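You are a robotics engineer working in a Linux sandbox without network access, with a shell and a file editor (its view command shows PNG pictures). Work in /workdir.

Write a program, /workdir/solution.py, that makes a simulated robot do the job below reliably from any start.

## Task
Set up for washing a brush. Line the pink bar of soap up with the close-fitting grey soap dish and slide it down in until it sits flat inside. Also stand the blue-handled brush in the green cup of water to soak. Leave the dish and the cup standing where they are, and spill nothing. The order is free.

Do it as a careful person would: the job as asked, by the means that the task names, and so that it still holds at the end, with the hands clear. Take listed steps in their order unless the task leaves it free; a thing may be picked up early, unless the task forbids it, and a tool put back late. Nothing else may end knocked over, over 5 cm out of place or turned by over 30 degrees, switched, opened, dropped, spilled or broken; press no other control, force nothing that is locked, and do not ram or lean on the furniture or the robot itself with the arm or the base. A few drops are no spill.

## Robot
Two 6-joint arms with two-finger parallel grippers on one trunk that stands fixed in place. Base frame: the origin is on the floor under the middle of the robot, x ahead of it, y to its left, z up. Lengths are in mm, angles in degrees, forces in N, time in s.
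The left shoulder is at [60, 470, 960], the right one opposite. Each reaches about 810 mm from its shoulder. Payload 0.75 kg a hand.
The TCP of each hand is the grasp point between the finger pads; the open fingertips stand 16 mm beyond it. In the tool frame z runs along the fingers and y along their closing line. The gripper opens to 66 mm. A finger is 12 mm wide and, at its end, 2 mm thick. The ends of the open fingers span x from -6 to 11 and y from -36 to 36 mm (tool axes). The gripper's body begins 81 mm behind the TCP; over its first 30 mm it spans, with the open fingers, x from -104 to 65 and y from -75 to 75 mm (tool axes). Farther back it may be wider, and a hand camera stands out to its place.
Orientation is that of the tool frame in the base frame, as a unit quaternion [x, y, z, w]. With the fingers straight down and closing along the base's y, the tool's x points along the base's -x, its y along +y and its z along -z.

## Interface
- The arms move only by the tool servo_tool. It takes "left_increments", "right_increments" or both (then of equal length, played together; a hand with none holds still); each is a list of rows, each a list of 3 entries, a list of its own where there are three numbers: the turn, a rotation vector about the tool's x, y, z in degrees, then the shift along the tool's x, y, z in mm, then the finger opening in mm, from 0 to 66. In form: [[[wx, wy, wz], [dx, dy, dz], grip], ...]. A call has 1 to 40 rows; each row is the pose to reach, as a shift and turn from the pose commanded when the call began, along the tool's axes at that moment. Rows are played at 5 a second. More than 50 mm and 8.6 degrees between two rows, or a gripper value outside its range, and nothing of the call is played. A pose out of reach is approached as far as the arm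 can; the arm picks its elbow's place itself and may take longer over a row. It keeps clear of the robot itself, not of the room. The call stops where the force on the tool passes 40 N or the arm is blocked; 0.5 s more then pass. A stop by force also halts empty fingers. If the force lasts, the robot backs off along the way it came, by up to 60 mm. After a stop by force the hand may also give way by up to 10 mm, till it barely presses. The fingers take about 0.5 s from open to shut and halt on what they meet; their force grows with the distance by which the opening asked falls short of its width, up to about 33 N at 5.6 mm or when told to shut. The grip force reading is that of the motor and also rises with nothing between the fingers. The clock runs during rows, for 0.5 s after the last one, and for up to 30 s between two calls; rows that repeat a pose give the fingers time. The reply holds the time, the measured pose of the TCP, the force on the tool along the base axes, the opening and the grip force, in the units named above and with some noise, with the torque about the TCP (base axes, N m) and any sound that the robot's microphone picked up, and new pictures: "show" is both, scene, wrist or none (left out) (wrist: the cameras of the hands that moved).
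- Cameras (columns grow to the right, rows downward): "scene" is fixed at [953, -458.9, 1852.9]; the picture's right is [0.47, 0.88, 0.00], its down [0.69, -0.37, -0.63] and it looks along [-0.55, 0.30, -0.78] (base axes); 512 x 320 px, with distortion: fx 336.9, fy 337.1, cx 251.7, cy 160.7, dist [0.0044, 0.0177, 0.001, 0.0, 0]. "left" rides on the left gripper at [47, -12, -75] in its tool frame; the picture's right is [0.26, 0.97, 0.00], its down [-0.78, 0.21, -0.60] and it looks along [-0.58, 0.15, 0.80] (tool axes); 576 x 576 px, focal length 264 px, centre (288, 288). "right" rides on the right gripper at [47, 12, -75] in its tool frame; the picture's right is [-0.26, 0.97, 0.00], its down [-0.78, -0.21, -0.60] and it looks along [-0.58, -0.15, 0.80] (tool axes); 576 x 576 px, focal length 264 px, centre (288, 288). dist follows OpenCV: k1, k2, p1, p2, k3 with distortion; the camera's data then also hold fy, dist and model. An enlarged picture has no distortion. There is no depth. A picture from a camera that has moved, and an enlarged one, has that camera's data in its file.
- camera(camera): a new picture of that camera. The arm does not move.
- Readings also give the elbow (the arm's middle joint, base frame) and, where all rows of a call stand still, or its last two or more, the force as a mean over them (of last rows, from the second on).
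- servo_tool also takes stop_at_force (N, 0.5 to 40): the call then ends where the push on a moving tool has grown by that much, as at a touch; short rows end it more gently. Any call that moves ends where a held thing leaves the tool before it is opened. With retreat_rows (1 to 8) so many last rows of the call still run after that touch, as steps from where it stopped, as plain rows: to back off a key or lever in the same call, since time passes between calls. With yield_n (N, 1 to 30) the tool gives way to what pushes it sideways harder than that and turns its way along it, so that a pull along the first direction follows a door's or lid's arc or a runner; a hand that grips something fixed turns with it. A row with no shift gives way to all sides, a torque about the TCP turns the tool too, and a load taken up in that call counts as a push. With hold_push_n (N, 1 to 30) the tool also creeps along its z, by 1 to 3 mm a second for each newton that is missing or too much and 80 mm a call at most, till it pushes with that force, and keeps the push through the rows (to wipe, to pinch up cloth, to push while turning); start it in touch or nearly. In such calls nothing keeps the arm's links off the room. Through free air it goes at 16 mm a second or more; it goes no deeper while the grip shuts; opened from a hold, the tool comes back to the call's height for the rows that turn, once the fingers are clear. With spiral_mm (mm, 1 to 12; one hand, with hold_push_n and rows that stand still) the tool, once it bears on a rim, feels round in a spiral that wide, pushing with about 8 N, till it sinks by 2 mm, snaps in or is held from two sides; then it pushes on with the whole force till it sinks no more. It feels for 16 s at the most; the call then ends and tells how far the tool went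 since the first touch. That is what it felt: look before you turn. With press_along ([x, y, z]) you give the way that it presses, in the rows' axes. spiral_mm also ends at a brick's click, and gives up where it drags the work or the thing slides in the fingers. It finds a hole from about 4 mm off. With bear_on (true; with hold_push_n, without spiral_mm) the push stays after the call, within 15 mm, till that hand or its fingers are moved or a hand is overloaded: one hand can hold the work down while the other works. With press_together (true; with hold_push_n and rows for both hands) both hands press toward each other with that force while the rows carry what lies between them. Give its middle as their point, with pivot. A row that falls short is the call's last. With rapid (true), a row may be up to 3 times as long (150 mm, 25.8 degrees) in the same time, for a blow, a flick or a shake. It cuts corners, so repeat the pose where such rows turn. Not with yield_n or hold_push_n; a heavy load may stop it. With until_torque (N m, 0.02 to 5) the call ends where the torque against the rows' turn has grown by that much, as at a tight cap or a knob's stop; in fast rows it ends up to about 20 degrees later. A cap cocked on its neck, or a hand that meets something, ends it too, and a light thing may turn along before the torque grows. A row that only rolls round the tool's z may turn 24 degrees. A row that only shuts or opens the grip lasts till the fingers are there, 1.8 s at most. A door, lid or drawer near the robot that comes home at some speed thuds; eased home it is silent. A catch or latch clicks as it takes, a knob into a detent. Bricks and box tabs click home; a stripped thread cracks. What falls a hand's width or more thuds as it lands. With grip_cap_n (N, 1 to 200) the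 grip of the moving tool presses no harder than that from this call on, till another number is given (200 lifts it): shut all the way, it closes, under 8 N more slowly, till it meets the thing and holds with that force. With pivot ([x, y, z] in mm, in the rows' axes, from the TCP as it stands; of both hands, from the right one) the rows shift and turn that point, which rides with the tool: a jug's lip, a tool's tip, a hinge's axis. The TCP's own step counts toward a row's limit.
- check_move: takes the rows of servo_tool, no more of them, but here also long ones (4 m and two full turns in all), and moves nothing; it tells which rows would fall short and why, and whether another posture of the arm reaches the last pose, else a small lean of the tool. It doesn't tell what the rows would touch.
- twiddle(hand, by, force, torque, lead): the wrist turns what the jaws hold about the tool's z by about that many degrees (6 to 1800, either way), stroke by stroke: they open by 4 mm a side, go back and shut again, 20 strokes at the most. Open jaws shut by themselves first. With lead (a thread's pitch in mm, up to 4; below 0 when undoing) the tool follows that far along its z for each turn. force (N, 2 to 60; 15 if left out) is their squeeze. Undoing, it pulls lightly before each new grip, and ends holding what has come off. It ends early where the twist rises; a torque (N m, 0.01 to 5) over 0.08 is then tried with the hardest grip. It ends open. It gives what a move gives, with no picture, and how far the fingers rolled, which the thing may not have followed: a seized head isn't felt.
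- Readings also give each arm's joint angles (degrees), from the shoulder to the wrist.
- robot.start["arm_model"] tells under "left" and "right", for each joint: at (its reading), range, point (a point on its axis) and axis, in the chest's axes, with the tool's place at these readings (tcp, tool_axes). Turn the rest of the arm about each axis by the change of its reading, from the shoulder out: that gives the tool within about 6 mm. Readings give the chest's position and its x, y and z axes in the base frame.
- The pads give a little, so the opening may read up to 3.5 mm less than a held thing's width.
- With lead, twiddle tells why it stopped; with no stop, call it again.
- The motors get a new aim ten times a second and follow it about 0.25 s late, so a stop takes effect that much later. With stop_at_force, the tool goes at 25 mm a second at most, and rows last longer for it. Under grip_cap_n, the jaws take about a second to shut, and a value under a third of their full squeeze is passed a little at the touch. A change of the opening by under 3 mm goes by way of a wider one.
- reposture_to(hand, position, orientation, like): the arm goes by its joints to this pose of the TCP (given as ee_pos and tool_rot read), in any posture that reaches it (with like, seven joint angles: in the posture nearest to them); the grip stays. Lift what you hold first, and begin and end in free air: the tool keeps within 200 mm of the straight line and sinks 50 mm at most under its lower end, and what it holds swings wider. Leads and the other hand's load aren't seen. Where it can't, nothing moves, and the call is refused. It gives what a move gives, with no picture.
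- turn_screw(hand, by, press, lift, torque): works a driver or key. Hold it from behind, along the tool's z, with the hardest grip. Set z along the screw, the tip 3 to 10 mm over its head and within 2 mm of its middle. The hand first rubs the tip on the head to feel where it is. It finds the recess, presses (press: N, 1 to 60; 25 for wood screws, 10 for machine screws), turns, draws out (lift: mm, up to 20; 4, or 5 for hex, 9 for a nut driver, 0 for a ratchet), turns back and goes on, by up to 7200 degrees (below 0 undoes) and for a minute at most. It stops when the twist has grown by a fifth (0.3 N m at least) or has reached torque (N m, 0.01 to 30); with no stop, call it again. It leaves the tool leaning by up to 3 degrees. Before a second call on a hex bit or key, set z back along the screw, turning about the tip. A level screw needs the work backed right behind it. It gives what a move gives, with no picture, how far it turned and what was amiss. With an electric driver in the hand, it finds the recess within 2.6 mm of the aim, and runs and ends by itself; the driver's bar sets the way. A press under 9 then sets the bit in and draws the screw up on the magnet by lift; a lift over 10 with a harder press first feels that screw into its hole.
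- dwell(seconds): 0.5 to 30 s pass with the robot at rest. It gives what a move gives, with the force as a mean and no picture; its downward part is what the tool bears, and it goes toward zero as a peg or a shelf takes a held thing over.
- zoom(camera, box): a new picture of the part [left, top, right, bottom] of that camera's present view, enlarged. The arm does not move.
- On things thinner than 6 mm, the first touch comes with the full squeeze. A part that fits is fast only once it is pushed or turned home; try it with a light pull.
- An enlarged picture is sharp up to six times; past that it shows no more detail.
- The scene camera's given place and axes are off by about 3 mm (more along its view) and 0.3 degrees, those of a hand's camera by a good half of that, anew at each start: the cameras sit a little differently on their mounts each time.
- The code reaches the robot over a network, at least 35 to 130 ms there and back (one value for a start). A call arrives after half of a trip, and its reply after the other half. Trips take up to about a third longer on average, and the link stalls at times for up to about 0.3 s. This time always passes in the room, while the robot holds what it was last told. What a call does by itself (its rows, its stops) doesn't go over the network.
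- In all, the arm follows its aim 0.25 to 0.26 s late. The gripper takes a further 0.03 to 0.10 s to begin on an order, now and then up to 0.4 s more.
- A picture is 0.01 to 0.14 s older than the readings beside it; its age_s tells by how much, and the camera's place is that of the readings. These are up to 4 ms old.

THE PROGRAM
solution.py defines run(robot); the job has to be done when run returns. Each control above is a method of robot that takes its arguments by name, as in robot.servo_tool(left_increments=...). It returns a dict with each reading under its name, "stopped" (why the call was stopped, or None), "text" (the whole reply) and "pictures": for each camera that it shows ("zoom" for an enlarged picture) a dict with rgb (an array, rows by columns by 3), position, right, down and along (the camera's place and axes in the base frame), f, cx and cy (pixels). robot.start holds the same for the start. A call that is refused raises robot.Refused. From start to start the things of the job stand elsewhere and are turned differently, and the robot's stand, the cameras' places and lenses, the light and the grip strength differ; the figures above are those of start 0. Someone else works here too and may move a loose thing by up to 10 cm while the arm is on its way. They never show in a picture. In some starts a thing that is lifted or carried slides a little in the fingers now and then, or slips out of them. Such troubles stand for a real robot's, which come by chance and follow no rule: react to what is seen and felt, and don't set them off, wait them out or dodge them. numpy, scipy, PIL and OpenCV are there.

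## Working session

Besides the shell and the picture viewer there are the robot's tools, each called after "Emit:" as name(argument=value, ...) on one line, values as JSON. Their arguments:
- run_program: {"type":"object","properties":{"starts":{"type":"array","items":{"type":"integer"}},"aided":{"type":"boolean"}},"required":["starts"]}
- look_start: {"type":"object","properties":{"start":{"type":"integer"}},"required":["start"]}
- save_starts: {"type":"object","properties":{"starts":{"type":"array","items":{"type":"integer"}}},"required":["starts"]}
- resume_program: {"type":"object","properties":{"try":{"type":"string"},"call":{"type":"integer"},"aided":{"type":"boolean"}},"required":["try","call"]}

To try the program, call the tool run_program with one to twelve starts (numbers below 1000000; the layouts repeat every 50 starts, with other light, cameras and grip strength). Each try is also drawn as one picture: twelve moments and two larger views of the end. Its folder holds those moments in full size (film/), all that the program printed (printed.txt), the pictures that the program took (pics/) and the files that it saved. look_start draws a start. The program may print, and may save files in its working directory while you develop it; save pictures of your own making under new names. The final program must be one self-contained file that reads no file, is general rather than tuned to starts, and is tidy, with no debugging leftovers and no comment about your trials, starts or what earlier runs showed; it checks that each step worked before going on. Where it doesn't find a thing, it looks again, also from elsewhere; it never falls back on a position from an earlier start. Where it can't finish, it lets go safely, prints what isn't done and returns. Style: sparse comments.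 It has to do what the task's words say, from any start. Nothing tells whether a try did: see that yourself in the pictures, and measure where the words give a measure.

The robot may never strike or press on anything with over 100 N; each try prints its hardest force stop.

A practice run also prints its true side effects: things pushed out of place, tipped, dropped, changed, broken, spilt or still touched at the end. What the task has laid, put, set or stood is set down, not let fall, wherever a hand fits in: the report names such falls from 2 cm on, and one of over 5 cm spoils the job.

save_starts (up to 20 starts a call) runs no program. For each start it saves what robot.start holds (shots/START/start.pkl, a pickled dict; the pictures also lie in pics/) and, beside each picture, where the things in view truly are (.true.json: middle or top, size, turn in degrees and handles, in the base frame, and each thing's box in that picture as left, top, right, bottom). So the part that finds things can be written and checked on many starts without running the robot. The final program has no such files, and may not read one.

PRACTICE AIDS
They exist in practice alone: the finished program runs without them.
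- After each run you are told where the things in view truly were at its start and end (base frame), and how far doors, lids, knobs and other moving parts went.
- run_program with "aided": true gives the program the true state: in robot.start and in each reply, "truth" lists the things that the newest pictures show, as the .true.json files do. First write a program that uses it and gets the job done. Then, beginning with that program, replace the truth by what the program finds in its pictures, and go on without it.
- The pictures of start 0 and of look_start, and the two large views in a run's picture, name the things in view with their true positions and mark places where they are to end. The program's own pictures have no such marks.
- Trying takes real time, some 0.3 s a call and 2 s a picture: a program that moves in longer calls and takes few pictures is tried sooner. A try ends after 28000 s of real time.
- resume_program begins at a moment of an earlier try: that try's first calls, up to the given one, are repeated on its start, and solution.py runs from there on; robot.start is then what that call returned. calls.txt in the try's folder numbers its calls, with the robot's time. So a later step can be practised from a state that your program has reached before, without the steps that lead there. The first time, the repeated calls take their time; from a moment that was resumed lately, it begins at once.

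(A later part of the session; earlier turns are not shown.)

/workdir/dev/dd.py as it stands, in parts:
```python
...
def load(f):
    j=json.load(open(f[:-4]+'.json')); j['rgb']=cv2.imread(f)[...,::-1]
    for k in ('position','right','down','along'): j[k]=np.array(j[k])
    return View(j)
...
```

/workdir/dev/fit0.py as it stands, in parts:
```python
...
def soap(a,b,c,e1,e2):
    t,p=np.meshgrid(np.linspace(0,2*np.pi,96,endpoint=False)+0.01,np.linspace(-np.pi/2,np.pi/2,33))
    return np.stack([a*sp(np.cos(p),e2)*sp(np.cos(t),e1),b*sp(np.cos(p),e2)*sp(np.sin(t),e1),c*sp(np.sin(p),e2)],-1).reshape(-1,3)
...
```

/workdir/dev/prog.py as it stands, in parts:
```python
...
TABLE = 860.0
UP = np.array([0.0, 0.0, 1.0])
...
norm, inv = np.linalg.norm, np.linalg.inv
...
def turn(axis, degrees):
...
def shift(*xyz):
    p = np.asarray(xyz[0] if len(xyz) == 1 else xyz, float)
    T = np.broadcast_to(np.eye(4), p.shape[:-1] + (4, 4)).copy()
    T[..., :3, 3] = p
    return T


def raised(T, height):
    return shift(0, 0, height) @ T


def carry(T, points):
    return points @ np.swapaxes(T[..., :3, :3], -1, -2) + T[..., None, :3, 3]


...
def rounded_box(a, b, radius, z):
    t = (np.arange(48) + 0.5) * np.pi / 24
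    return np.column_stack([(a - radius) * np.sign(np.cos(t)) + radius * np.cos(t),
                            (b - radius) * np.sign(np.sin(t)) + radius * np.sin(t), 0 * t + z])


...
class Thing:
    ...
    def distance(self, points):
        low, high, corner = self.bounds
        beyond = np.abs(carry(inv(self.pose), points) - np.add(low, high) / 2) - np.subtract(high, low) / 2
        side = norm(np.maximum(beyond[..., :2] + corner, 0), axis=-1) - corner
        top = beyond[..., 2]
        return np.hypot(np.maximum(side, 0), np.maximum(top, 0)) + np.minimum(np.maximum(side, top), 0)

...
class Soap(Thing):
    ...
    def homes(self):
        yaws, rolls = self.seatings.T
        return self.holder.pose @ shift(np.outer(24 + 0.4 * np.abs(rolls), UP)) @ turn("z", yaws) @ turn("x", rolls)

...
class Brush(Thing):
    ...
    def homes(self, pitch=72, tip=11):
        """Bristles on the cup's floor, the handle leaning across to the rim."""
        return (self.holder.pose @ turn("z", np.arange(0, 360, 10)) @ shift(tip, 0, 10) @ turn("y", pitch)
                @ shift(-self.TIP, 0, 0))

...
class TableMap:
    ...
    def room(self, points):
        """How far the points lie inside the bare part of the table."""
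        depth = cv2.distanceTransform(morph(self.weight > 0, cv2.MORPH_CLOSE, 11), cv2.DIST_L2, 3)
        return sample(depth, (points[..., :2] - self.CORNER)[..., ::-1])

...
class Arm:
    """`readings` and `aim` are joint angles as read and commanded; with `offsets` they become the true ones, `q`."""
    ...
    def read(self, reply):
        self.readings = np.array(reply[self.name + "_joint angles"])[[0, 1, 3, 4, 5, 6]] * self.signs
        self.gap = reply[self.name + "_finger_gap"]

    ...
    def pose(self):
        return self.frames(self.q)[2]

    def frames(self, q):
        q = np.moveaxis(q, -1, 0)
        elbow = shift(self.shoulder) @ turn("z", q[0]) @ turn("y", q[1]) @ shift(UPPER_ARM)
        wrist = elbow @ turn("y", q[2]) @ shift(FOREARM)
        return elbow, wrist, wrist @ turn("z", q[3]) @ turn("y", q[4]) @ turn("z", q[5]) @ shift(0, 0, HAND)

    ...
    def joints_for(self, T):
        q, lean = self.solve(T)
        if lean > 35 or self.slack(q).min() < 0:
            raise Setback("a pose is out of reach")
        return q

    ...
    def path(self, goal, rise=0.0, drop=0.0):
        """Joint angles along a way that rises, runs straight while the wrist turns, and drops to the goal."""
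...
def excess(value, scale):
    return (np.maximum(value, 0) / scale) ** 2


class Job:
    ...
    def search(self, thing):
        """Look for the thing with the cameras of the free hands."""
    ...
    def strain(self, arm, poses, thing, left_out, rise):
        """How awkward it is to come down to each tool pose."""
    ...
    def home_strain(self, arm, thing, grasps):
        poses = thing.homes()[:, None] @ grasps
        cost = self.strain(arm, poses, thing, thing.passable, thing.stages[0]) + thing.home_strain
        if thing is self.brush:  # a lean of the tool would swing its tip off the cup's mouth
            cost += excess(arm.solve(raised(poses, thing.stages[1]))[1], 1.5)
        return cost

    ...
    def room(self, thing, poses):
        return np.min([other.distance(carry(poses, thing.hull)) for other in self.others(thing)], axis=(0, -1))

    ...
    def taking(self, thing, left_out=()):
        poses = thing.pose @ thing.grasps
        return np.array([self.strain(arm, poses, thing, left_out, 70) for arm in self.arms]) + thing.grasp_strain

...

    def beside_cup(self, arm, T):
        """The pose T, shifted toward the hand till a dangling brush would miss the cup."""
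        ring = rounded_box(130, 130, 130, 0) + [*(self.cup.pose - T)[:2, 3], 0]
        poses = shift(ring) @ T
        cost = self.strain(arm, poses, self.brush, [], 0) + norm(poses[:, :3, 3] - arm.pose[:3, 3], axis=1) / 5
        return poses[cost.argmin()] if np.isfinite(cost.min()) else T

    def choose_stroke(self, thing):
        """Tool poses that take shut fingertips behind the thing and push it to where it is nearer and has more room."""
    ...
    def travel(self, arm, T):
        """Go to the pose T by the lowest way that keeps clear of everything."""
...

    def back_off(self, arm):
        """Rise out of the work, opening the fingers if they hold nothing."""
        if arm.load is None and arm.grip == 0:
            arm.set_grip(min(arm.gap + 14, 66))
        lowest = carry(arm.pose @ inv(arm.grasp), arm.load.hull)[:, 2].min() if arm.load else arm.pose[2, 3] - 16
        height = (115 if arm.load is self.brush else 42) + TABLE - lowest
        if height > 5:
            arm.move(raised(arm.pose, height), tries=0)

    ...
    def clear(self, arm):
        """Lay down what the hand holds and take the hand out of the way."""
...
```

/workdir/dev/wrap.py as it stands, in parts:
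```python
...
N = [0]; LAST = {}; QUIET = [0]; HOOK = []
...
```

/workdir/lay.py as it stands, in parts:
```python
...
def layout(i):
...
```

```bash
cd /workdir && cat runs/068_start2113/calls.txt | awk '{printf "%s:%s:%s  ", $1,$2,$4}' | cut -c1-1900; echo; ls runs/068_start2113/pics | grep png | tr '\n' ' '; cat dev/wrap.py; cat dev/slips.py | head -40
```

```text
1:1.9:reposture_to  2:4.0:reposture_to  3:4.1:zoom  4:4.2:zoom  5:4.4:zoom  6:4.5:zoom  7:4.6:zoom  8:4.8:zoom  9:5.3:camera  10:6.0:camera  11:6.8:zoom  12:7.4:zoom  13:7.8:zoom  14:8.4:zoom  15:8.7:zoom  16:9.0:zoom  17:13.6:servo_tool  18:13.7:camera  19:14.4:zoom  20:16.9:servo_tool  21:17.0:camera  22:17.6:zoom  23:19.9:servo_tool  24:20.0:camera  25:20.6:zoom  26:22.5:servo_tool  27:25.1:servo_tool  28:25.2:camera  29:25.8:zoom  30:25.9:zoom  31:29.2:servo_tool  32:29.3:camera  33:29.9:zoom  34:31.9:servo_tool  35:33.5:servo_tool  36:34.9:servo_tool  37:35.0:camera  38:35.6:zoom  39:37.7:servo_tool  40:37.8:camera  41:38.4:zoom  42:40.1:servo_tool  43:41.5:servo_tool  44:43.1:servo_tool  45:43.2:camera  46:43.9:zoom  47:47.2:servo_tool  48:49.0:servo_tool  49:52.0:servo_tool  50:52.1:camera  51:53.0:zoom  52:56.3:servo_tool  53:59.3:servo_tool  54:60.1:reposture_to  55:62.8:servo_tool  56:62.9:zoom  57:63.0:zoom  58:63.2:zoom  59:63.3:zoom  60:63.5:zoom  61:65.6:servo_tool  62:70.3:servo_tool  63:70.4:camera  64:71.0:zoom  65:73.5:servo_tool  66:73.6:camera  67:74.2:zoom  68:76.3:servo_tool  69:76.4:camera  70:77.0:zoom  71:78.8:servo_tool  72:81.2:servo_tool  73:81.3:camera  74:81.8:zoom  75:82.0:zoom  76:86.0:servo_tool  77:87.4:servo_tool  78:89.2:servo_tool  79:92.4:servo_tool  80:93.2:reposture_to  81:95.2:servo_tool  82:95.3:zoom  83:95.5:zoom  84:95.6:zoom  85:95.8:zoom  86:95.9:zoom  87:96.0:zoom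  88:96.2:zoom  89:96.3:zoom  90:96.4:zoom  91:96.5:zoom  92:96.7:zoom  93:97.2:zoom  94:99.9:servo_tool  95:100.0:camera  96:103.9:servo_tool  97:104.0:camera  98:106.5:reposture_to  99:109.3:servo_tool  100:109.4:camera  101:113.6:servo_tool  102:113.7:camera  103:116.2:reposture_to  104:116.3:zoom  105:116.5:zoom  106:116.6:zoom  107:116.8:zoom  108:116.9:zoom  109:117.0:zoom  110:117.2:zoom  111:117.3:zoom  112:117.4:zoom  113:117.5:zoom  114:118.1:zoom  115:

000_left.png 000_right.png 000_scene.png 003_zoom.png 004_zoom.png 005_zoom.png 006_zoom.png 007_zoom.png 008_zoom.png 009_left.png 011_right.png 012_zoom.png 013_zoom.png 014_zoom.png 015_zoom.png 016_zoom.png 017_zoom.png 020_right.png 021_zoom.png 023_right.png 024_zoom.png 027_right.png 028_zoom.png 032_right.png 033_zoom.png 034_zoom.png 036_right.png 037_zoom.png 042_right.png 043_zoom.png 046_right.png 047_zoom.png 052_right.png 053_zoom.png 058_right.png 059_zoom.png 066_zoom.png 067_zoom.png 068_zoom.png 069_zoom.png 070_zoom.png 074_left.png 075_zoom.png 077_left.png 078_zoom.png 081_left.png 082_zoom.png 085_left.png 087_zoom.png 088_zoom.png 097_zoom.png 098_zoom.png 099_zoom.png 100_zoom.png 101_zoom.png 102_zoom.png 103_zoom.png 104_zoom.png 105_zoom.png 106_zoom.png 107_zoom.png 108_zoom.png 111_left.png 113_left.png 117_right.png 120_right.png 122_zoom.png 123_zoom.png 124_zoom.png 125_zoom.png 126_zoom.png 127_zoom.png 128_zoom.png 129_zoom.png 130_zoom.png 131_zoom.png 132_zoom.png 135_left.png 137_left.png 141_right.png 144_right.png 146_zoom.png 147_zoom.png 148_zoom.png 149_zoom.png 150_zoom.png 151_zoom.png 152_zoom.png 153_zoom.png 154_zoom.png 155_zoom.png 156_zoom.png 159_left.png 161_left.png 165_right.png 167_right.png 169_zoom.png 170_zoom.png 171_zoom.png 172_zoom.png 173_zoom.png 174_zoom.png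 175_zoom.png 176_zoom.png 178_zoom.png 179_zoom.png 180_zoom.png 182_left.png 184_left.png 188_right.png 190_right.png 

# ================= DEV ONLY
import pickle, time, traceback
np.set_printoptions(precision=1, suppress=True, linewidth=200, floatmode='fixed')
class Spy:
    def __init__(s, robot):
        s._r = robot; s.start = robot.start; s.Refused = robot.Refused; s.log = [('start', {}, s.pack(robot.start))]
    def pack(s, r):
        r = dict(r)
        r['pictures'] = {k: dict(p, rgb=cv2.imencode('.png', p['rgb'])[1]) for k, p in r.get('pictures', {}).items()}
        return r
    def __getattr__(s, name):
        def f(**k):
            try: r = getattr(s._r, name)(**k)
            except s.Refused as e:
                s.log.append((name, k, str(e))); raise
            if not type(s._r).__name__ == 'Fake': s.log.append((name, k, s.pack(r)))
            N[0] += 1
            if r.get('stopped'): print('   STOPPED', N[0], r['stopped'])
            LAST.update({a: b for a, b in r.items() if a != 'pictures'})
            return r
        return f
N = [0]; LAST = {}; QUIET = [0]; HOOK = []
def pose_s(T):
    return f"{T[:3,3]} yaw {heading(T[:3,0]):.1f} pitch {np.degrees(np.arcsin(np.clip(-T[2,0],-1,1))):.1f} roll {np.degrees(np.arcsin(np.clip(T[2,1],-1,1))):.1f}"
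def patch(cls, name, after):
    orig = getattr(cls, name)
    def f(s, *a, **k):
        t0 = time.time(); r = orig(s, *a, **k); after(s, r, time.time() - t0, *a, **k); return r
    setattr(cls, name, f)
_det = Thing.detect
def det(s, view):
    QUIET[0] += 1
    try: r = _det(s, view)
    finally: QUIET[0] -= 1
    if r: print(f'   #{N[0]} detect {s.name}', [(round(float(m), 2), T[:2, 3].round().tolist(), round(heading(T[:3, 0]))) for m, T in r])
    for h in HOOK: h('detect', s, [view], [T for m, T in r])
    return r
Thing.detect = det
def a_fit(s, r, dt, views, guess, *a, **k):
    if QUIET[0] or (len(a) > 1 and a[1] == 3) or (r[1] == 0 and len(a) and a[0][2] == 18): return
    print(f'   #{N[0]} fit {s.name} v{len(views)} sup {r[1]:.2f} vis {r[2]:.2f} {pose_s(r[0])} d {change_between(np.eye(4), inv(guess) @ r[0])}')
    for h in HOOK: h('fit', s, views, [r[0]])
patch(Thing, 'fit', a_fit)
patch(Job, 'hand_view', lambda s, r, dt, arm: print(f'   #{N[0]} hand {arm.name} located {r[1]} off {arm.offsets} {arm.displacement} at {arm.pose[:3,3]} {dt:.1f}s'))
def a_follow(s, r, dt, path, *a, **k):
    print(f'   #{N[0]} t{LAST["clock"]} follow {s.name} miss {change_between(s.frames(path[-1])[2], s.pose)} lag {np.array2string(s.readings - s.aim, precision=2)} q {s.q} F {norm(LAST[s.name + "_wrist_force"]):.0f} gap {s.gap}')
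patch(Arm, 'follow', a_follow)
patch(Arm, 'set_grip', lambda s, r, dt, g: print(f'   #{N[0]} grip {s.name} {g} gap {s.gap} force {LAST[s.name + "_finger_force"]}'))
patch(Job, 'choose_grasp', lambda s, r, dt, th: print(f'#{N[0]} GRASP {th.name} {r[0].name} tilt {np.degrees(np.arcsin(-r[1][2,0])):.0f} x {(r[1] @ [3,0,16,1])[0]:.0f} at {pose_s(th.pose)} {dt:.1f}s'))
patch(Job, 'choose_rest', lambda s, r, dt, *a, **k: print(f'#{N[0]} REST {pose_s(r[0])} cost {r[1]:.1f} {dt:.1f}s'))
patch(Job, 'pick', lambda s, r, dt, th: print(f'#{N[0]} PICKED {th.name} gap {r.gap}'))
patch(Job, 'look_at_load', lambda s, r, dt, arm: print(f'   #{N[0]} inhand {pose_s(turn("y",180) @ inv(arm.grasp))}'))
patch(Job, 'release', lambda s, r, dt, *a: print(f'#{N[0]} RELEASED'))
patch(Job, 'find_in_holder', lambda s, r, dt, th, *v: r and print(f'#{N[0]} HOME? {th.name} {th.is_home()}', pose_s(inv(th.holder.pose) @ th.pose)))
patch(Soap, 'with_roll', lambda s, r, dt, v, T: print(f'   #{N[0]} stamp', 'none' if r is T else f'{np.degrees(np.arcsin(r[2,1])):.1f}', truth_s()))
def truth_s():
    t = [x for x in LAST.get('truth', []) if x['name'] == 'brush soap']
    return f"(true tilt {t[0]['tilt']} {t[0]['centre']})" if t else ''
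patch(Job, 'tip_flat', lambda s, r, dt, *a: print(f'#{N[0]} TIPPED', truth_s()))
patch(Job, 'rake', lambda s, r, dt, *a: print(f'#{N[0]} RAKED', truth_s()))
def a_load(s, r, dt, arm):
    t = {x['name']: x for x in LAST.get('truth', [])}
    if arm.load is s.brush and 'blue flat brush' in t and 'mixing cup' in t:
        b, c = t['blue flat brush'], t['mixing cup']
        print(f'#{N[0]} TRUE brush-cup', np.subtract(b['centre'], c['centre']), 'tilt', b.get('tilt'), 'est', (s.brush.pose @ [20, 0, 0, 1])[:3] - s.cup.pose[:3, 3] - 50 * UP, 'pitch', round(float(np.degrees(np.arcsin(-s.brush.pose[2, 0])))), 'cup', c['centre'], s.cup.pose[:2, 3], t.get('blue flat brush bristles'))
patch(Job, 'look_at_load', a_load)
_run = run
def run(robot):
    import io, contextlib
    spy = Spy(robot); t0 = time.process_time(); out = io.StringIO(); real = type(robot).__name__ != 'Fake'
    try:
        with contextlib.redirect_stdout(out):
            try: _run(spy)
            except Exception: print(traceback.format_exc())
    finally:
        text = out.getvalue()
        if real:
            pickle.dump(spy.log, open('log.pkl', 'wb')); open('dev.txt', 'w').write(text)
            print('\n'.join(l[:110] for l in text.splitlines() if l[:1] not in ' #W')[-500:])
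            print('cpu', round(time.process_time() - t0), 'calls', N[0])
        else: print(text)
import glob,re,pickle,numpy as np
np.set_printoptions(precision=0,suppress=True)
for f in sorted(glob.glob('runs/0[2-5]*/dev.txt')):
    L=open(f).read().splitlines(); held=None
    for i,l in enumerate(L):
        m=re.search(r'#(\d+) PICKED (\w+)',l)
        if m: held=(int(m[1]),m[2])
        m=re.search(r'STOPPED (\d+) stopped in row (\d+) \((\w+) hand\): the held',l)
        if m and held and held[1]=='brush':
            n=int(m[1]); log=pickle.load(open(f.replace('dev.txt','log.pkl'),'rb')); r=log[n][2]
            nxt=next((re.search(r'at \[([^\]]*)\]',x)[1].split() for x in L[i:] if 'GRASP brush' in x),None)
            p=np.array(r[m[3]+'_ee_pos']); rows=len(log[n][1][m[3]+'_increments'])
            e=None if nxt is None else np.array(nxt,float)
            print(f.split('/')[1],'call +',n-held[0],'row',m[2],'/',rows,'hand',p,'lands',e,'dist',None if e is None else round(np.linalg.norm((e-p)[:2])))
```

View /workdir/runs/068_start2113/film.png

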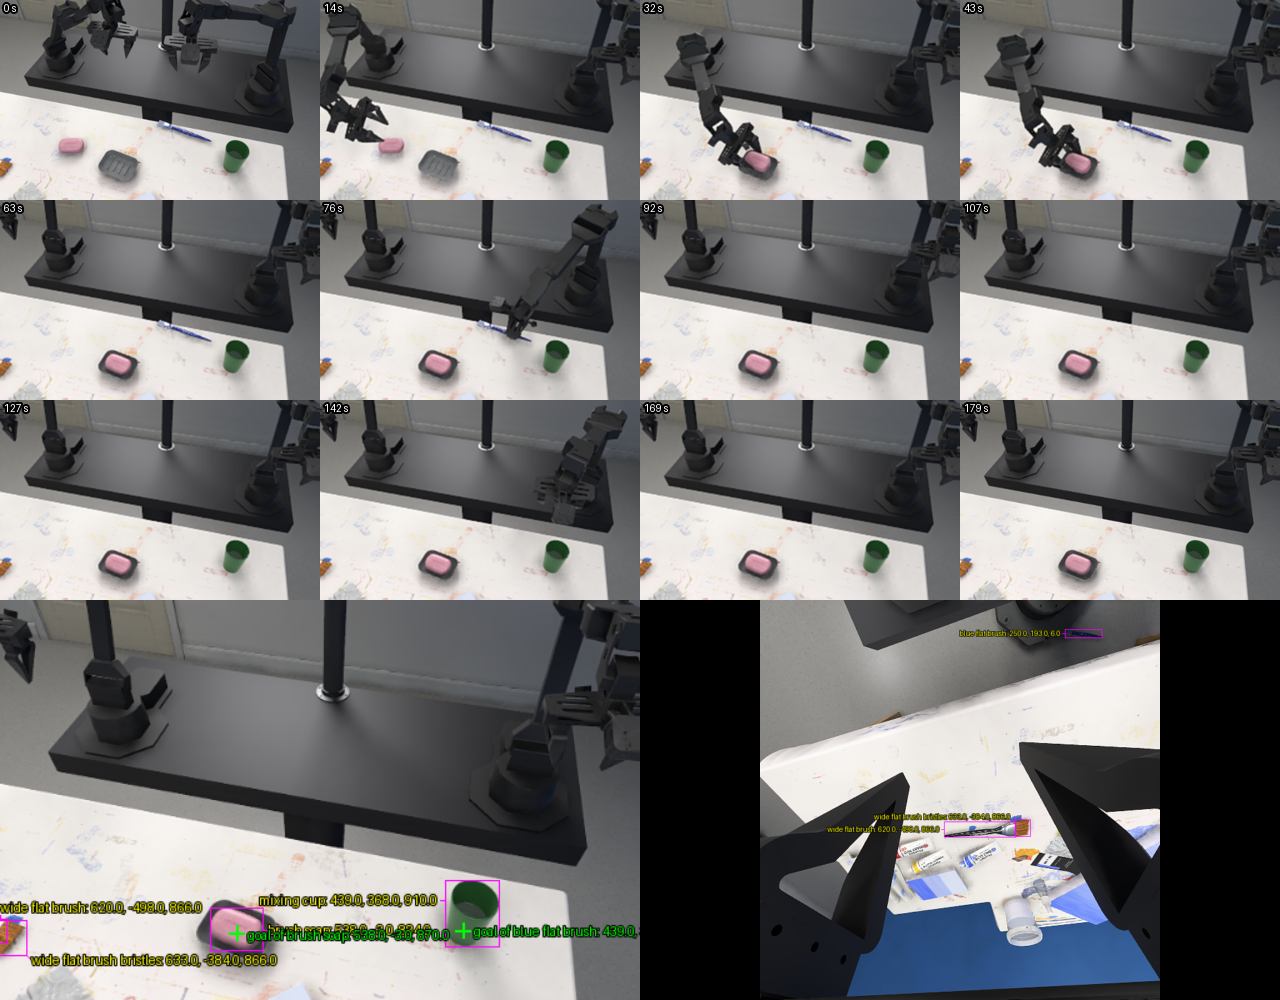

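```bash
cd /workdir && cat > dev/slips2.py <<'E'
import glob,re,pickle,numpy as np
np.set_printoptions(precision=0,suppress=True)
E=np.load('dev/tb.npy'); edge={L:np.median(E[E[:,0]%50==L,9]) for L in range(50)}
for f in sorted(glob.glob('runs/0[2-6]*/dev.txt')):
    L=open(f).read().splitlines(); held=None; s=int(re.search(r'start(\d+)',f)[1]) if 'start' in f else None
    if s is None: continue
    for i,l in enumerate(L):
        m=re.search(r'#(\d+) PICKED (\w+)',l)
        if m: held=(int(m[1]),m[2])
        m=re.search(r'STOPPED (\d+) stopped in row (\d+) \((\w+) hand\): the held',l)
        if m and held:
            n=int(m[1]); log=pickle.load(open(f.replace('dev.txt','log.pkl'),'rb')); r=log[n][2]
            nxt=next((re.search(r'at \[([^\]]*)\]',x)[1].split() for x in L[i:] if 'GRASP '+held[1] in x),None)
            p=np.array(r[m[3]+'_ee_pos']); p0=np.array(log[held[0]][2][m[3]+'_ee_pos'])
            e=None if nxt is None else np.array(nxt,float)
            print(held[1],f.split('/')[1],'height %3d'%(p[2]-860),'in %3d'%(p[0]-edge[s%50]),'picked in %3d'%(p0[0]-edge[s%50]),'lands',None if e is None else (e-p)[:2],'dist',None if e is None else round(np.linalg.norm((e-p)[:2])))
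E
python dev/slips2.py | sort -k1,1 -k4,4n | awk '!a[$3$4$5$6$7]++' > o.txt; grep -c brush o.txt; grep -c soap o.txt; grep brush o.txt; grep soap o.txt | awk '{print $4,$6,$NF}' | tr '\n' ';'
```

```text
21
48
brush 041_start511 height  63 in 170 picked in -112 lands None dist None
brush 041_start511 height  69 in 173 picked in -112 lands None dist None
brush 022_start41 height 111 in  60 picked in  38 lands [-17. -23.] dist 29
brush 044_start1034 height 114 in  72 picked in  50 lands [-18.  22.] dist 28
brush 058_start1110 height 115 in  59 picked in  44 lands [-22.   1.] dist 22
brush 045_start1045 height 150 in  66 picked in   1 lands [-48.   9.] dist 49
brush 045_start1047 height 150 in  76 picked in  57 lands [-21.  40.] dist 45
brush 059_start2020 height 155 in 123 picked in 100 lands [-28.  25.] dist 37
brush 043_start1021 height 161 in 155 picked in 111 lands [-11.  39.] dist 41
brush 040_start529 height 163 in  86 picked in  48 lands [ -43. -118.] dist 125
brush 057_start2020 height 163 in 123 picked in 100 lands [-36.  22.] dist 42
brush 050_start1133 height 166 in 105 picked in 103 lands [ 7. 10.] dist 12
brush 028_start48 height 186 in 170 picked in 175 lands [  7. -33.] dist 34
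brush 022_start37 height 193 in  79 picked in  38 lands [-41. -64.] dist 76
brush 055_start1147 height 194 in  55 picked in  54 lands [6. 6.] dist 9
brush 055_start1121 height 196 in 110 picked in 111 lands [63. 33.] dist 71
brush 022_start37 height 206 in 101 picked in  71 lands [-57. -95.] dist 111
brush 044_start1036 height 206 in 147 picked in 101 lands None dist None
brush 044_start1027 height 209 in  99 picked in  32 lands [ -44. -178.] dist 183
brush 043_start1017 height 212 in 160 picked in  73 lands [ -7. -99.] dist 100
brush 059_start1146 height 220 in 184 picked in 188 lands [33. 27.] dist 43
42 226 33;44 166 37;44 176 80;46 124 41;51 176 50;55 171 15;56 145 49;57 173 109;58 175 59;59 88 11;59 151 None;62 118 76;62 142 38;62 174 None;64 131 11;64 201 None;64 156 10;65 122 8;65 166 12;66 22 81;66 69 9;66 173 37;67 174 None;68 114 77;68 197 17;69 102 None;69 166 23;70 141 90;72 108 34;72 132 10;73 189 26;73 202 17;74 215 41;74 69 12;76 106 30;77 172 8;78 160 33;79 122 43;81 100 87;81 173 37;82 123 17;82 185 73;83 196 10;85 153 90;87 139 25;88 121 24;90 190 21;100 140 48;
```

```bash
cd /workdir && cp -r src dev/src_v15 && python - <<'E'
p='src/f_job.py'; s=open(p).read()
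def rep(a,b):
    global s
    assert s.count(a)==1,a
    s=s.replace(a,b)
rep('''    def beside_cup(self, arm, T):
        """The pose T, shifted toward the hand till a dangling brush would miss the cup."""
        ring = rounded_box(130, 130, 130, 0) + [*(self.cup.pose - T)[:2, 3], 0]
        poses = shift(ring) @ T
        cost = self.strain(arm, poses, self.brush, [], 0) + norm(poses[:, :3, 3] - arm.pose[:3, 3], axis=1) / 5
        return poses[cost.argmin()] if np.isfinite(cost.min()) else T

''','')
rep('''    def back_off(self, arm):
''','''    def pass_by(self, arm, poses):
        """Carry the load to the nearest of the tool poses that is clear of other things and of the table's edge."""
        way = norm(poses[:, :3, 3] - arm.pose[:3, 3], axis=1)
        cost = (way / 5 + self.strain(arm, poses, arm.load, [], 0) + excess(self.edge + 115 - poses[:, 0, 3], 12)
                + excess(30 - self.room(arm.load, poses @ inv(arm.grasp)), 8))
        if np.isfinite(cost.min()) and way[cost.argmin()] > 20:
            self.travel(arm, poses[cost.argmin()])

    def back_off(self, arm):
''')
rep('''        if thing is self.brush:
            self.travel(arm, self.beside_cup(arm, above))
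''','''        if thing is self.brush:  # raise it over the table, and where it would miss the cup if it dangled
            self.pass_by(arm, shift(list(product(range(0, 131, 10), range(-120, 121, 20), [0]))) @ arm.pose)
            self.pass_by(arm, shift(rounded_box(130, 130, 130, 0) + [*(self.cup.pose - above)[:2, 3], 0]) @ above)
''')
open(p,'w').write(s)
E
cat >> dev/wrap.py <<'E'
_pb = Job.pass_by
def pb(s, arm, poses):
    a = arm.pose[:3, 3].copy(); _pb(s, arm, poses); print(f'#{N[0]} PASS edge {s.edge} from {a} to {arm.pose[:3,3]} cup {s.cup.pose[:2,3]}')
Job.pass_by = pb
E
./build.sh; awk 'length>120' dev/prog.py; python -c "import solution"; cat dev/mc5.py | head -60
```

```text
import sys,pickle,time; sys.path.insert(0,'dev'); sys.path.insert(0,'.')
from prog import *
from lay import layout
np.set_printoptions(precision=1,suppress=True,linewidth=250,floatmode='fixed')
class R: pass
r=R(); r.start=pickle.load(open(f'shots/0/start.pkl','rb')); J=Job(r)
for i in range(50):
    L=layout(i)
    for th in J.things:
        p,y=L[th.name]; th.pose=shift(p[0],p[1],TABLE+th.rest)@turn('z',y)@shift(-20*(th.name=='brush'),0,0)
    J.soap.pose=J.soap.homes()[0]; b=J.brush
    cost=J.taking(b)+[J.home_strain(arm,b,b.grasps).min(0) for arm in J.arms]
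    a,g=np.unravel_index(cost.argmin(),cost.shape); arm=J.arms[a]
    c=J.home_strain(arm,b,b.grasps[g][None])[:,0]; home=b.homes()[c.argmin()]; way=UP-[*home[:2,0]*b.slant,0]
    P=np.array([shift(h*way)@home@b.grasps[g] for h in (180,105,55,0)]); q,lean=arm.solve(P)
    tips=(arm.frames(q)[2]@inv(b.grasps[g])@[139,0,0,1])[:,:3]-J.cup.pose[:3,3]
    if lean.max()>0.1 or i<3: print(i,round(c.min(),1),lean,norm(tips[:,:2],axis=1),tips[:,2],arm.slack(q).min(1))
```

```bash
cd /workdir && cat > dev/mc6.py <<'E'
import sys,pickle,time; sys.path.insert(0,'dev'); sys.path.insert(0,'.')
from prog import *
from lay import layout
np.set_printoptions(precision=0,suppress=True,linewidth=250)
E=np.load('dev/tb.npy'); edge={L:np.median(E[E[:,0]%50==L,9]) for L in range(50)}
class R:
    def __getattr__(s,n): raise SystemExit(n)
r=R(); r.start=pickle.load(open(f'shots/0/start.pkl','rb')); J=Job(r)
P=[]
def follow(s,path,step=25):
    P.append(s.frames(np.array(path))[2]); s.readings=path[-1]-s.offsets
Arm.follow=follow; Arm.settle=lambda *a:None
for i in range(50):
    L=layout(i); J.edge=edge[i]
    for a in J.arms: a.load=None
    for th in J.things:
        p,y=L[th.name]; th.pose=shift(p[0],p[1],TABLE+th.rest)@turn('z',y)@shift(-20*(th.name=='brush'),0,0)
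    J.soap.pose=J.soap.homes()[0]; b=J.brush
    cost=J.taking(b)+[J.home_strain(arm,b,b.grasps).min(0) for arm in J.arms]
    a,g=np.unravel_index(cost.argmin(),cost.shape); arm=J.arms[a]
    c=J.home_strain(arm,b,b.grasps[g][None])[:,0]; home=b.homes()[c.argmin()]; way=UP-[*home[:2,0]*b.slant,0]
    arm.readings=arm.joints_for(raised(b.pose@b.grasps[g],42))-arm.offsets; arm.load=b; arm.grasp=inv(raised(b.pose,42))@arm.pose; arm.gap=12
    above=shift(180*way)@home@arm.grasp; o=[J.edge,0,TABLE]; s=f'{i:2d} c{cost.min():4.1f} from {arm.pose[:3,3]-o}'
    for poses in (lambda:shift(list(product(range(0, 131, 10), range(-120, 121, 20), [0]))) @ arm.pose, lambda:shift(rounded_box(130, 130, 130, 0) + [*(J.cup.pose - above)[:2, 3], 0]) @ above):
        P.clear(); J.pass_by(arm,poses())
        if P:
            p=P[0][:,:3,3]-o; hull=carry(P[0]@inv(arm.grasp),b.hull)
            s+=f' | {p[-1]} top {p[:,2].max():.0f} minx {p[:,0].min():.0f} cup {J.cup.distance(hull).min():.0f}'
        else: s+=' | -'
    print(s,'| cup',J.cup.pose[:3,3]-o)
E
sed -n 1,94p src/e_arm.py | grep -n -A4 -E "def (q|pose|read)\b"; python dev/mc6.py
```

```text
38:    def read(self, reply):
39-        self.readings = np.array(reply[self.name + "_joint angles"])[[0, 1, 3, 4, 5, 6]] * self.signs
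40-        self.gap = reply[self.name + "_finger_gap"]
41-
42-    @property
43:    def q(self):
44-        return self.readings + self.offsets
45-
46-    @property
47-    def shoulder(self):
--
51:    def pose(self):
52-        return self.frames(self.q)[2]
53-
54-    def frames(self, q):
55-        q = np.moveaxis(q, -1, 0)Traceback (most recent call last):
  File "/workdir/dev/mc6.py", line 22, in <module>
    arm.readings=arm.joints_for(raised(b.pose@b.grasps[g],42))-arm.offsets; arm.load=b; arm.grasp=inv(raised(b.pose,42))@arm.pose; arm.gap=12
                 ~~~~~~~~~~~~~~^^^^^^^^^^^^^^^^^^^^^^^^^^^^^^^
  File "/workdir/dev/prog.py", line 789, in joints_for
    raise Setback("a pose is out of reach")
prog.Setback: a pose is out of reach
```

```bash
cd /workdir && cat lay.py; sed -n 1,60p src/e_arm.py; grep -n "def lay\|hindrance" dev/mc4.py
```

```text
import json,numpy as np
def layout(i):
    t=json.load(open(f'/workdir/shots/{i}/pics/000_scene.true.json'))['things']
    d={}
    for x in t:
        n=x['name']
        if n=='brush soap': d['soap']=(np.array(x['centre']),x['yaw'])
        if n=='soap dish' and 'top' in x: d['dish']=(np.array(x['top']),x['yaw'])
        if n=='blue flat brush': d['brush']=(np.array(x['centre']),x['yaw'])
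        if n=='mixing cup': d['cup']=(np.array(x['centre']),x['yaw'])
    return d
# ---------------------------------------------------------------- arms

UPPER_ARM, FOREARM, HAND = np.array([59.55, 0, 300]), np.array([0, 0, 300.0]), 199.7
JOINT_LIMITS = np.array([[-110, -80, 25, -165, 12, -172], [110, 68, 165, 165, 123, 172]])
PARKED = np.array([0, -19.8, 90.7, 0, 109.1, 0])
OFFSET_RANGE = np.array([0.9, 0.9, 1.2, 3, 3, 3, 7.5, 7.5, 3])  # of the six joints, then of the shoulder's place
RAIL = np.array([*product((-20, 22), np.linspace(-75, 75, 9), (-81, -97, -113)),
                 *product((-20, 22), (-35, 35), [-135])])
BRACKET = np.array([[x, y, z] for y in (-23, 0, 23)
                    for x, z in ((-104, -93), (-83, -101), (-62, -110), (-118, -122), (-30, -120), (-85, -138))])
CAMERA = np.array(list(product((44, 64), (-22, 22), (-73, -92))))
BODY = np.vstack([RAIL, BRACKET, CAMERA])
# The open fingers' edges as the camera sees them, projected on the plane of the tips.
NEAR_FINGER = np.array([[4.4, 46.4], [8.9, 33], [-1.4, 33], [-19.4, 39.1]])
FAR_FINGER = np.array([[4.3, 51.4], [8.9, 33], [-1.4, 33], [-20.7, 46.1]])


def finger(gap, side):
    sections = (16, 5.2, 2), (4, 7.6, 7), (-9, 10.2, 12.5), (-29, 14.2, 22), (-48, 21, 38), (-78, 20, 40)
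    return np.array([[3 + s * half, side * (gap / 2 + t * thick), z]
                     for z, half, thick in sections for s in (-1, 1) for t in (0, 1)])


class Arm:
    """`readings` and `aim` are joint angles as read and commanded; with `offsets` they become the true ones, `q`."""

    def __init__(self, robot, name):
        self.robot, self.name = robot, name
        self.side = 1 if name == "left" else -1
        self.signs = np.array([-1, 1, 1, -1, 1, -1]) if name == "left" else np.ones(6)
        self.offsets, self.displacement, self.drift = np.zeros(6), np.zeros(3), np.zeros((2, 6))
        self.grip, self.load, self.grasp = 66.0, None, None
        self.reach, self.spread = 580.0, np.diag(OFFSET_RANGE) ** 2
        self.read(robot.start)
        self.aim = self.readings - self.lag(self.q).mean(0)
        self.mount = self.calibrate(View(robot.start["pictures"][name]))

    def read(self, reply):
        self.readings = np.array(reply[self.name + "_joint angles"])[[0, 1, 3, 4, 5, 6]] * self.signs
        self.gap = reply[self.name + "_finger_gap"]

    @property
    def q(self):
        return self.readings + self.offsets

    @property
    def shoulder(self):
        return self.displacement + [60, 470 * self.side, 960]

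    @property
    def pose(self):
        return self.frames(self.q)[2]

    def frames(self, q):
        q = np.moveaxis(q, -1, 0)
        elbow = shift(self.shoulder) @ turn("z", q[0]) @ turn("y", q[1]) @ shift(UPPER_ARM)
        wrist = elbow @ turn("y", q[2]) @ shift(FOREARM)
        return elbow, wrist, wrist @ turn("z", q[3]) @ turn("y", q[4]) @ turn("z", q[5]) @ shift(0, 0, HAND)

    def adjust_to(self, true, doubt):
```

```bash
cd /workdir && sed -i 's/^    a,g=np.unravel_index(cost.argmin(),cost.shape); arm=J.arms\[a\]/    if cost.min()>50: print(i,"regrip"); continue\n&/' dev/mc6.py && python dev/mc6.py
```

```text
0 regrip
 1 c 0.0 from [33. 18. 60.] | [103.  58.  60.] top 60 minx 33 cup 141 | [121. 173. 327.] top 327 minx 103 cup 109 | cup [112. 303.   0.]
 2 c 5.5 from [134.  37.  62.] | - | [113.  51. 319.] top 319 minx 113 cup 45 | cup [155. 174.   0.]
 3 c 0.0 from [ 48. 121.  60.] | [ 98. 121.  60.] top 60 minx 48 cup 52 | [ 99. 110. 328.] top 328 minx 98 cup 47 | cup [ 74. 237.   0.]
 4 c16.8 from [158. 194.  61.] | - | [139. 181. 321.] top 321 minx 139 cup 73 | cup [164. 309.   0.]
 5 c 0.2 from [ 83. 247.  60.] | - | [111. 265. 324.] top 349 minx 83 cup 96 | cup [197. 167.   0.]
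 6 c 1.6 from [ 31. 276.  59.] | [ 81. 256.  59.] top 59 minx 31 cup 15 | [111. 178. 319.] top 319 minx 81 cup 15 | cup [153. 301.   0.]
 7 c 0.0 from [ 67. 311.  60.] | [ 97. 311.  60.] top 60 minx 67 cup 49 | [117. 335. 326.] top 326 minx 97 cup 49 | cup [215. 249.   0.]
 8 c16.3 from [137. 143.  60.] | - | [134. 135. 364.] top 364 minx 134 cup 67 | cup [125. 265.   0.]
 9 c 7.0 from [115. -16.  61.] | - | [118.   0. 317.] top 317 minx 115 cup 82 | cup [143. 128.   0.]
10 c 0.0 from [44. 70. 60.] | [104.  70.  60.] top 60 minx 44 cup 112 | [136. 115. 326.] top 326 minx 104 cup 57 | cup [208. 223.   0.]
11 c 5.5 from [57.  5. 62.] | [87. 26. 63.] top 63 minx 57 cup 30 | [121.  56. 319.] top 319 minx 87 cup 29 | cup [193. 164.   0.]
12 c 5.3 from [200.  49.  62.] | - | [217. 196. 325.] top 325 minx 200 cup 97 | cup [226. 326.   0.]
13 c 0.0 from [ 31. 219.  60.] | [101. 219.  60.] top 60 minx 31 cup 40 | [114. 238. 326.] top 326 minx 101 cup 38 | cup [123. 368.   0.]
14 c 1.5 from [ 21. -29.  59.] | [101. -29.  59.] top 59 minx 21 cup 46 | [120.  36. 321.] top 381 minx 101 cup 30 | cup [177. 153.   0.]
15 c 1.2 from [143. 137.  60.] | - | [125. 264. 324.] top 324 minx 125 cup 129 | cup [116. 394.   0.]
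16 c 0.0 from [ 24. 217.  60.] | [104. 217.  60.] top 60 minx 24 cup 71 | [123. 223. 326.] top 436 minx 104 cup 71 | cup [221. 309.   0.]
17 c 2.2 from [72. 66. 59.] | [102.  66.  59.] top 59 minx 72 cup 196 | [171. 201. 328.] top 328 minx 102 cup 94 | cup [228. 318.   0.]
18 c 3.0 from [119. 101.  60.] | - | [131. 179. 326.] top 326 minx 119 cup 116 | cup [140. 309.   0.]
19 c 0.0 from [ 23. 251.  60.] | [ 93. 271.  60.] top 85 minx 23 cup 34 | [114. 366. 326.] top 326 minx 93 cup 34 | cup [171. 249.   0.]
20 c 0.0 from [101. 138.  60.] | - | [168. 246. 326.] top 326 minx 101 cup 72 | cup [225. 363.   0.]
21 c 0.4 from [111. 195.  59.] | - | [117. 195. 323.] top 323 minx 111 cup 58 | cup [215. 109.   0.]
22 c 5.9 from [ 72. -71.  62.] | [102. -51.  62.] top 62 minx 72 cup 72 | [113.  61. 319.] top 319 minx 102 cup 46 | cup [ 88. 189.   0.]
23 c 0.6 from [ 77. 145.  59.] | - | [134. 266. 321.] top 321 minx 77 cup 88 | cup [191. 383.   0.]
24 c 0.0 from [ 35. 179.  60.] | [105. 179.  60.] top 60 minx 35 cup 62 | [122. 180. 326.] top 351 minx 105 cup 62 | cup [194. 288.   0.]
25 c 0.0 from [ 63. 243.  60.] | [103. 243.  60.] top 60 minx 63 cup 67 | [112. 277. 326.] top 326 minx 103 cup 67 | cup [184. 169.   0.]
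26 c 0.0 from [ 58. 223.  60.] | [ 98. 223.  60.] top 60 minx 58 cup 106 | [122. 235. 326.] top 326 minx 98 cup 76 | cup [230. 307.   0.]
27 c 4.8 from [ 32. -52.  62.] | [82.  8. 62.] top 62 minx 32 cup 150 | [127. 191. 319.] top 319 minx 82 cup 81 | cup [152. 319.   0.]
28 c 3.2 from [ 70. -18.  61.] | - | [119.  62. 319.] top 319 minx 70 cup 43 | cup [144. 190.   0.]
29 c 2.3 from [50. -9. 61.] | [80. 31. 61.] top 61 minx 50 cup 194 | [118. 261. 320.] top 320 minx 80 cup 92 | cup [143. 389.   0.]
30 c 1.7 from [147.  60.  62.] | - | [164. 184. 331.] top 331 minx 147 cup 74 | cup [189. 312.   0.]
31 c 1.1 from [137.  63.  59.] | - | [149.  73. 320.] top 320 minx 137 cup 45 | cup [174. 201.   0.]
32 c 0.0 from [ 37. 305.  60.] | [ 97. 305.  60.] top 60 minx 37 cup 56 | [109. 212. 326.] top 436 minx 97 cup 50 | cup [195. 310.   0.]
33 c 0.3 from [ 26. 193.  59.] | [ 96. 193.  59.] top 59 minx 26 cup 65 | [105. 268. 323.] top 323 minx 96 cup 64 | cup [203. 182.   0.]
34 c 0.1 from [ 48. 229.  60.] | [ 98. 229.  60.] top 60 minx 48 cup 44 | [115. 250. 324.] top 324 minx 98 cup 44 | cup [201. 152.   0.]
35 c 0.5 from [ 82. 189.  59.] | - | [135. 307. 323.] top 323 minx 82 cup 84 | cup [177. 430.   0.]
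36 c 0.0 from [105. 174.  60.] | - | [121. 186. 326.] top 326 minx 105 cup 37 | cup [193. 294.   0.]
37 c 0.2 from [76. 98. 60.] | - | [126. 234. 327.] top 327 minx 76 cup 58 | cup [151. 362.   0.]
38 c 3.7 from [ 67. 222.  60.] | [ 97. 242.  60.] top 60 minx 67 cup 47 | [114. 328. 333.] top 333 minx 97 cup 47 | cup [186. 220.   0.]
39 c 1.8 from [115.  72.  59.] | - | [135. 126. 319.] top 319 minx 115 cup 79 | cup [177. 249.   0.]
40 c 1.0 from [119. 319.  59.] | - | [143. 229. 320.] top 320 minx 119 cup 70 | cup [200. 112.   0.]
41 c 0.0 from [ 41. 168.  60.] | [101. 168.  60.] top 60 minx 41 cup 80 | [113. 224. 326.] top 326 minx 101 cup 79 | cup [138. 352.   0.]
42 c 0.0 from [ 27. 129.  60.] | [ 97. 129.  60.] top 60 minx 27 cup 65 | [115. 143. 326.] top 386 minx 97 cup 65 | cup [213. 229.   0.]
43 c 0.5 from [152. 119.  59.] | - | [143. 176. 323.] top 323 minx 143 cup 67 | cup [134. 306.   0.]
44 c 3.9 from [100. 284.  59.] | - | [108. 326. 319.] top 319 minx 100 cup 71 | cup [216. 254.   0.]
45 c 0.0 from [  4. 146.  60.] | [104. 146.  60.] top 60 minx 4 cup 112 | [152. 212. 326.] top 326 minx 104 cup 63 | cup [209. 329.   0.]
46 c 0.1 from [188. 329.  60.] | - | [184. 321. 324.] top 324 minx 184 cup 39 | cup [159. 193.   0.]
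47 c 0.0 from [ 53. 257.  60.] | [ 93. 257.  60.] top 60 minx 53 cup 33 | [114. 289. 326.] top 326 minx 93 cup 32 | cup [156. 166.   0.]
48 c12.9 from [175.  79.  64.] | - | [101. 125. 324.] top 324 minx 101 cup 1 | cup [143. 247.   0.]
49 c 3.3 from [146. 118.  60.] | - | [124. 176. 326.] top 326 minx 124 cup 49 | cup [ 67. 293.   0.]
```

```bash
cd /workdir && sed -i 's/excess(30 - self.room(arm.load, poses @ inv(arm.grasp)), 8))/excess(42 - self.room(arm.load, poses @ inv(arm.grasp)), 7))/' src/f_job.py && ./build.sh final && python dev/mc6.py | awk '{ok=0; for(i=1;i<NF;i++) if($i=="cup" && $(i+1)+0<36 && $(i+1)!~/\[/) ok=1; if(ok||$1==13||$1==19) print}'; awk 'length>120' solution.py; python -c "import solution"
```

```text
 6 c 1.6 from [ 31. 276.  59.] | [ 71. 276.  59.] top 59 minx 31 cup 30 | [111. 178. 319.] top 319 minx 71 cup 30 | cup [153. 301.   0.]
11 c 5.5 from [57.  5. 62.] | [87.  6. 64.] top 64 minx 57 cup 38 | [121.  56. 319.] top 319 minx 87 cup 34 | cup [193. 164.   0.]
13 c 0.0 from [ 31. 219.  60.] | [101. 219.  60.] top 60 minx 31 cup 40 | [114. 238. 326.] top 326 minx 101 cup 38 | cup [123. 368.   0.]
14 c 1.5 from [ 21. -29.  59.] | [101. -29.  59.] top 59 minx 21 cup 46 | [120.  36. 321.] top 381 minx 101 cup 30 | cup [177. 153.   0.]
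19 c 0.0 from [ 23. 251.  60.] | [ 83. 251.  60.] top 60 minx 23 cup 46 | [114. 366. 326.] top 326 minx 83 cup 45 | cup [171. 249.   0.]
48 c12.9 from [175.  79.  64.] | - | [101. 125. 324.] top 324 minx 101 cup 1 | cup [143. 247.   0.]
```

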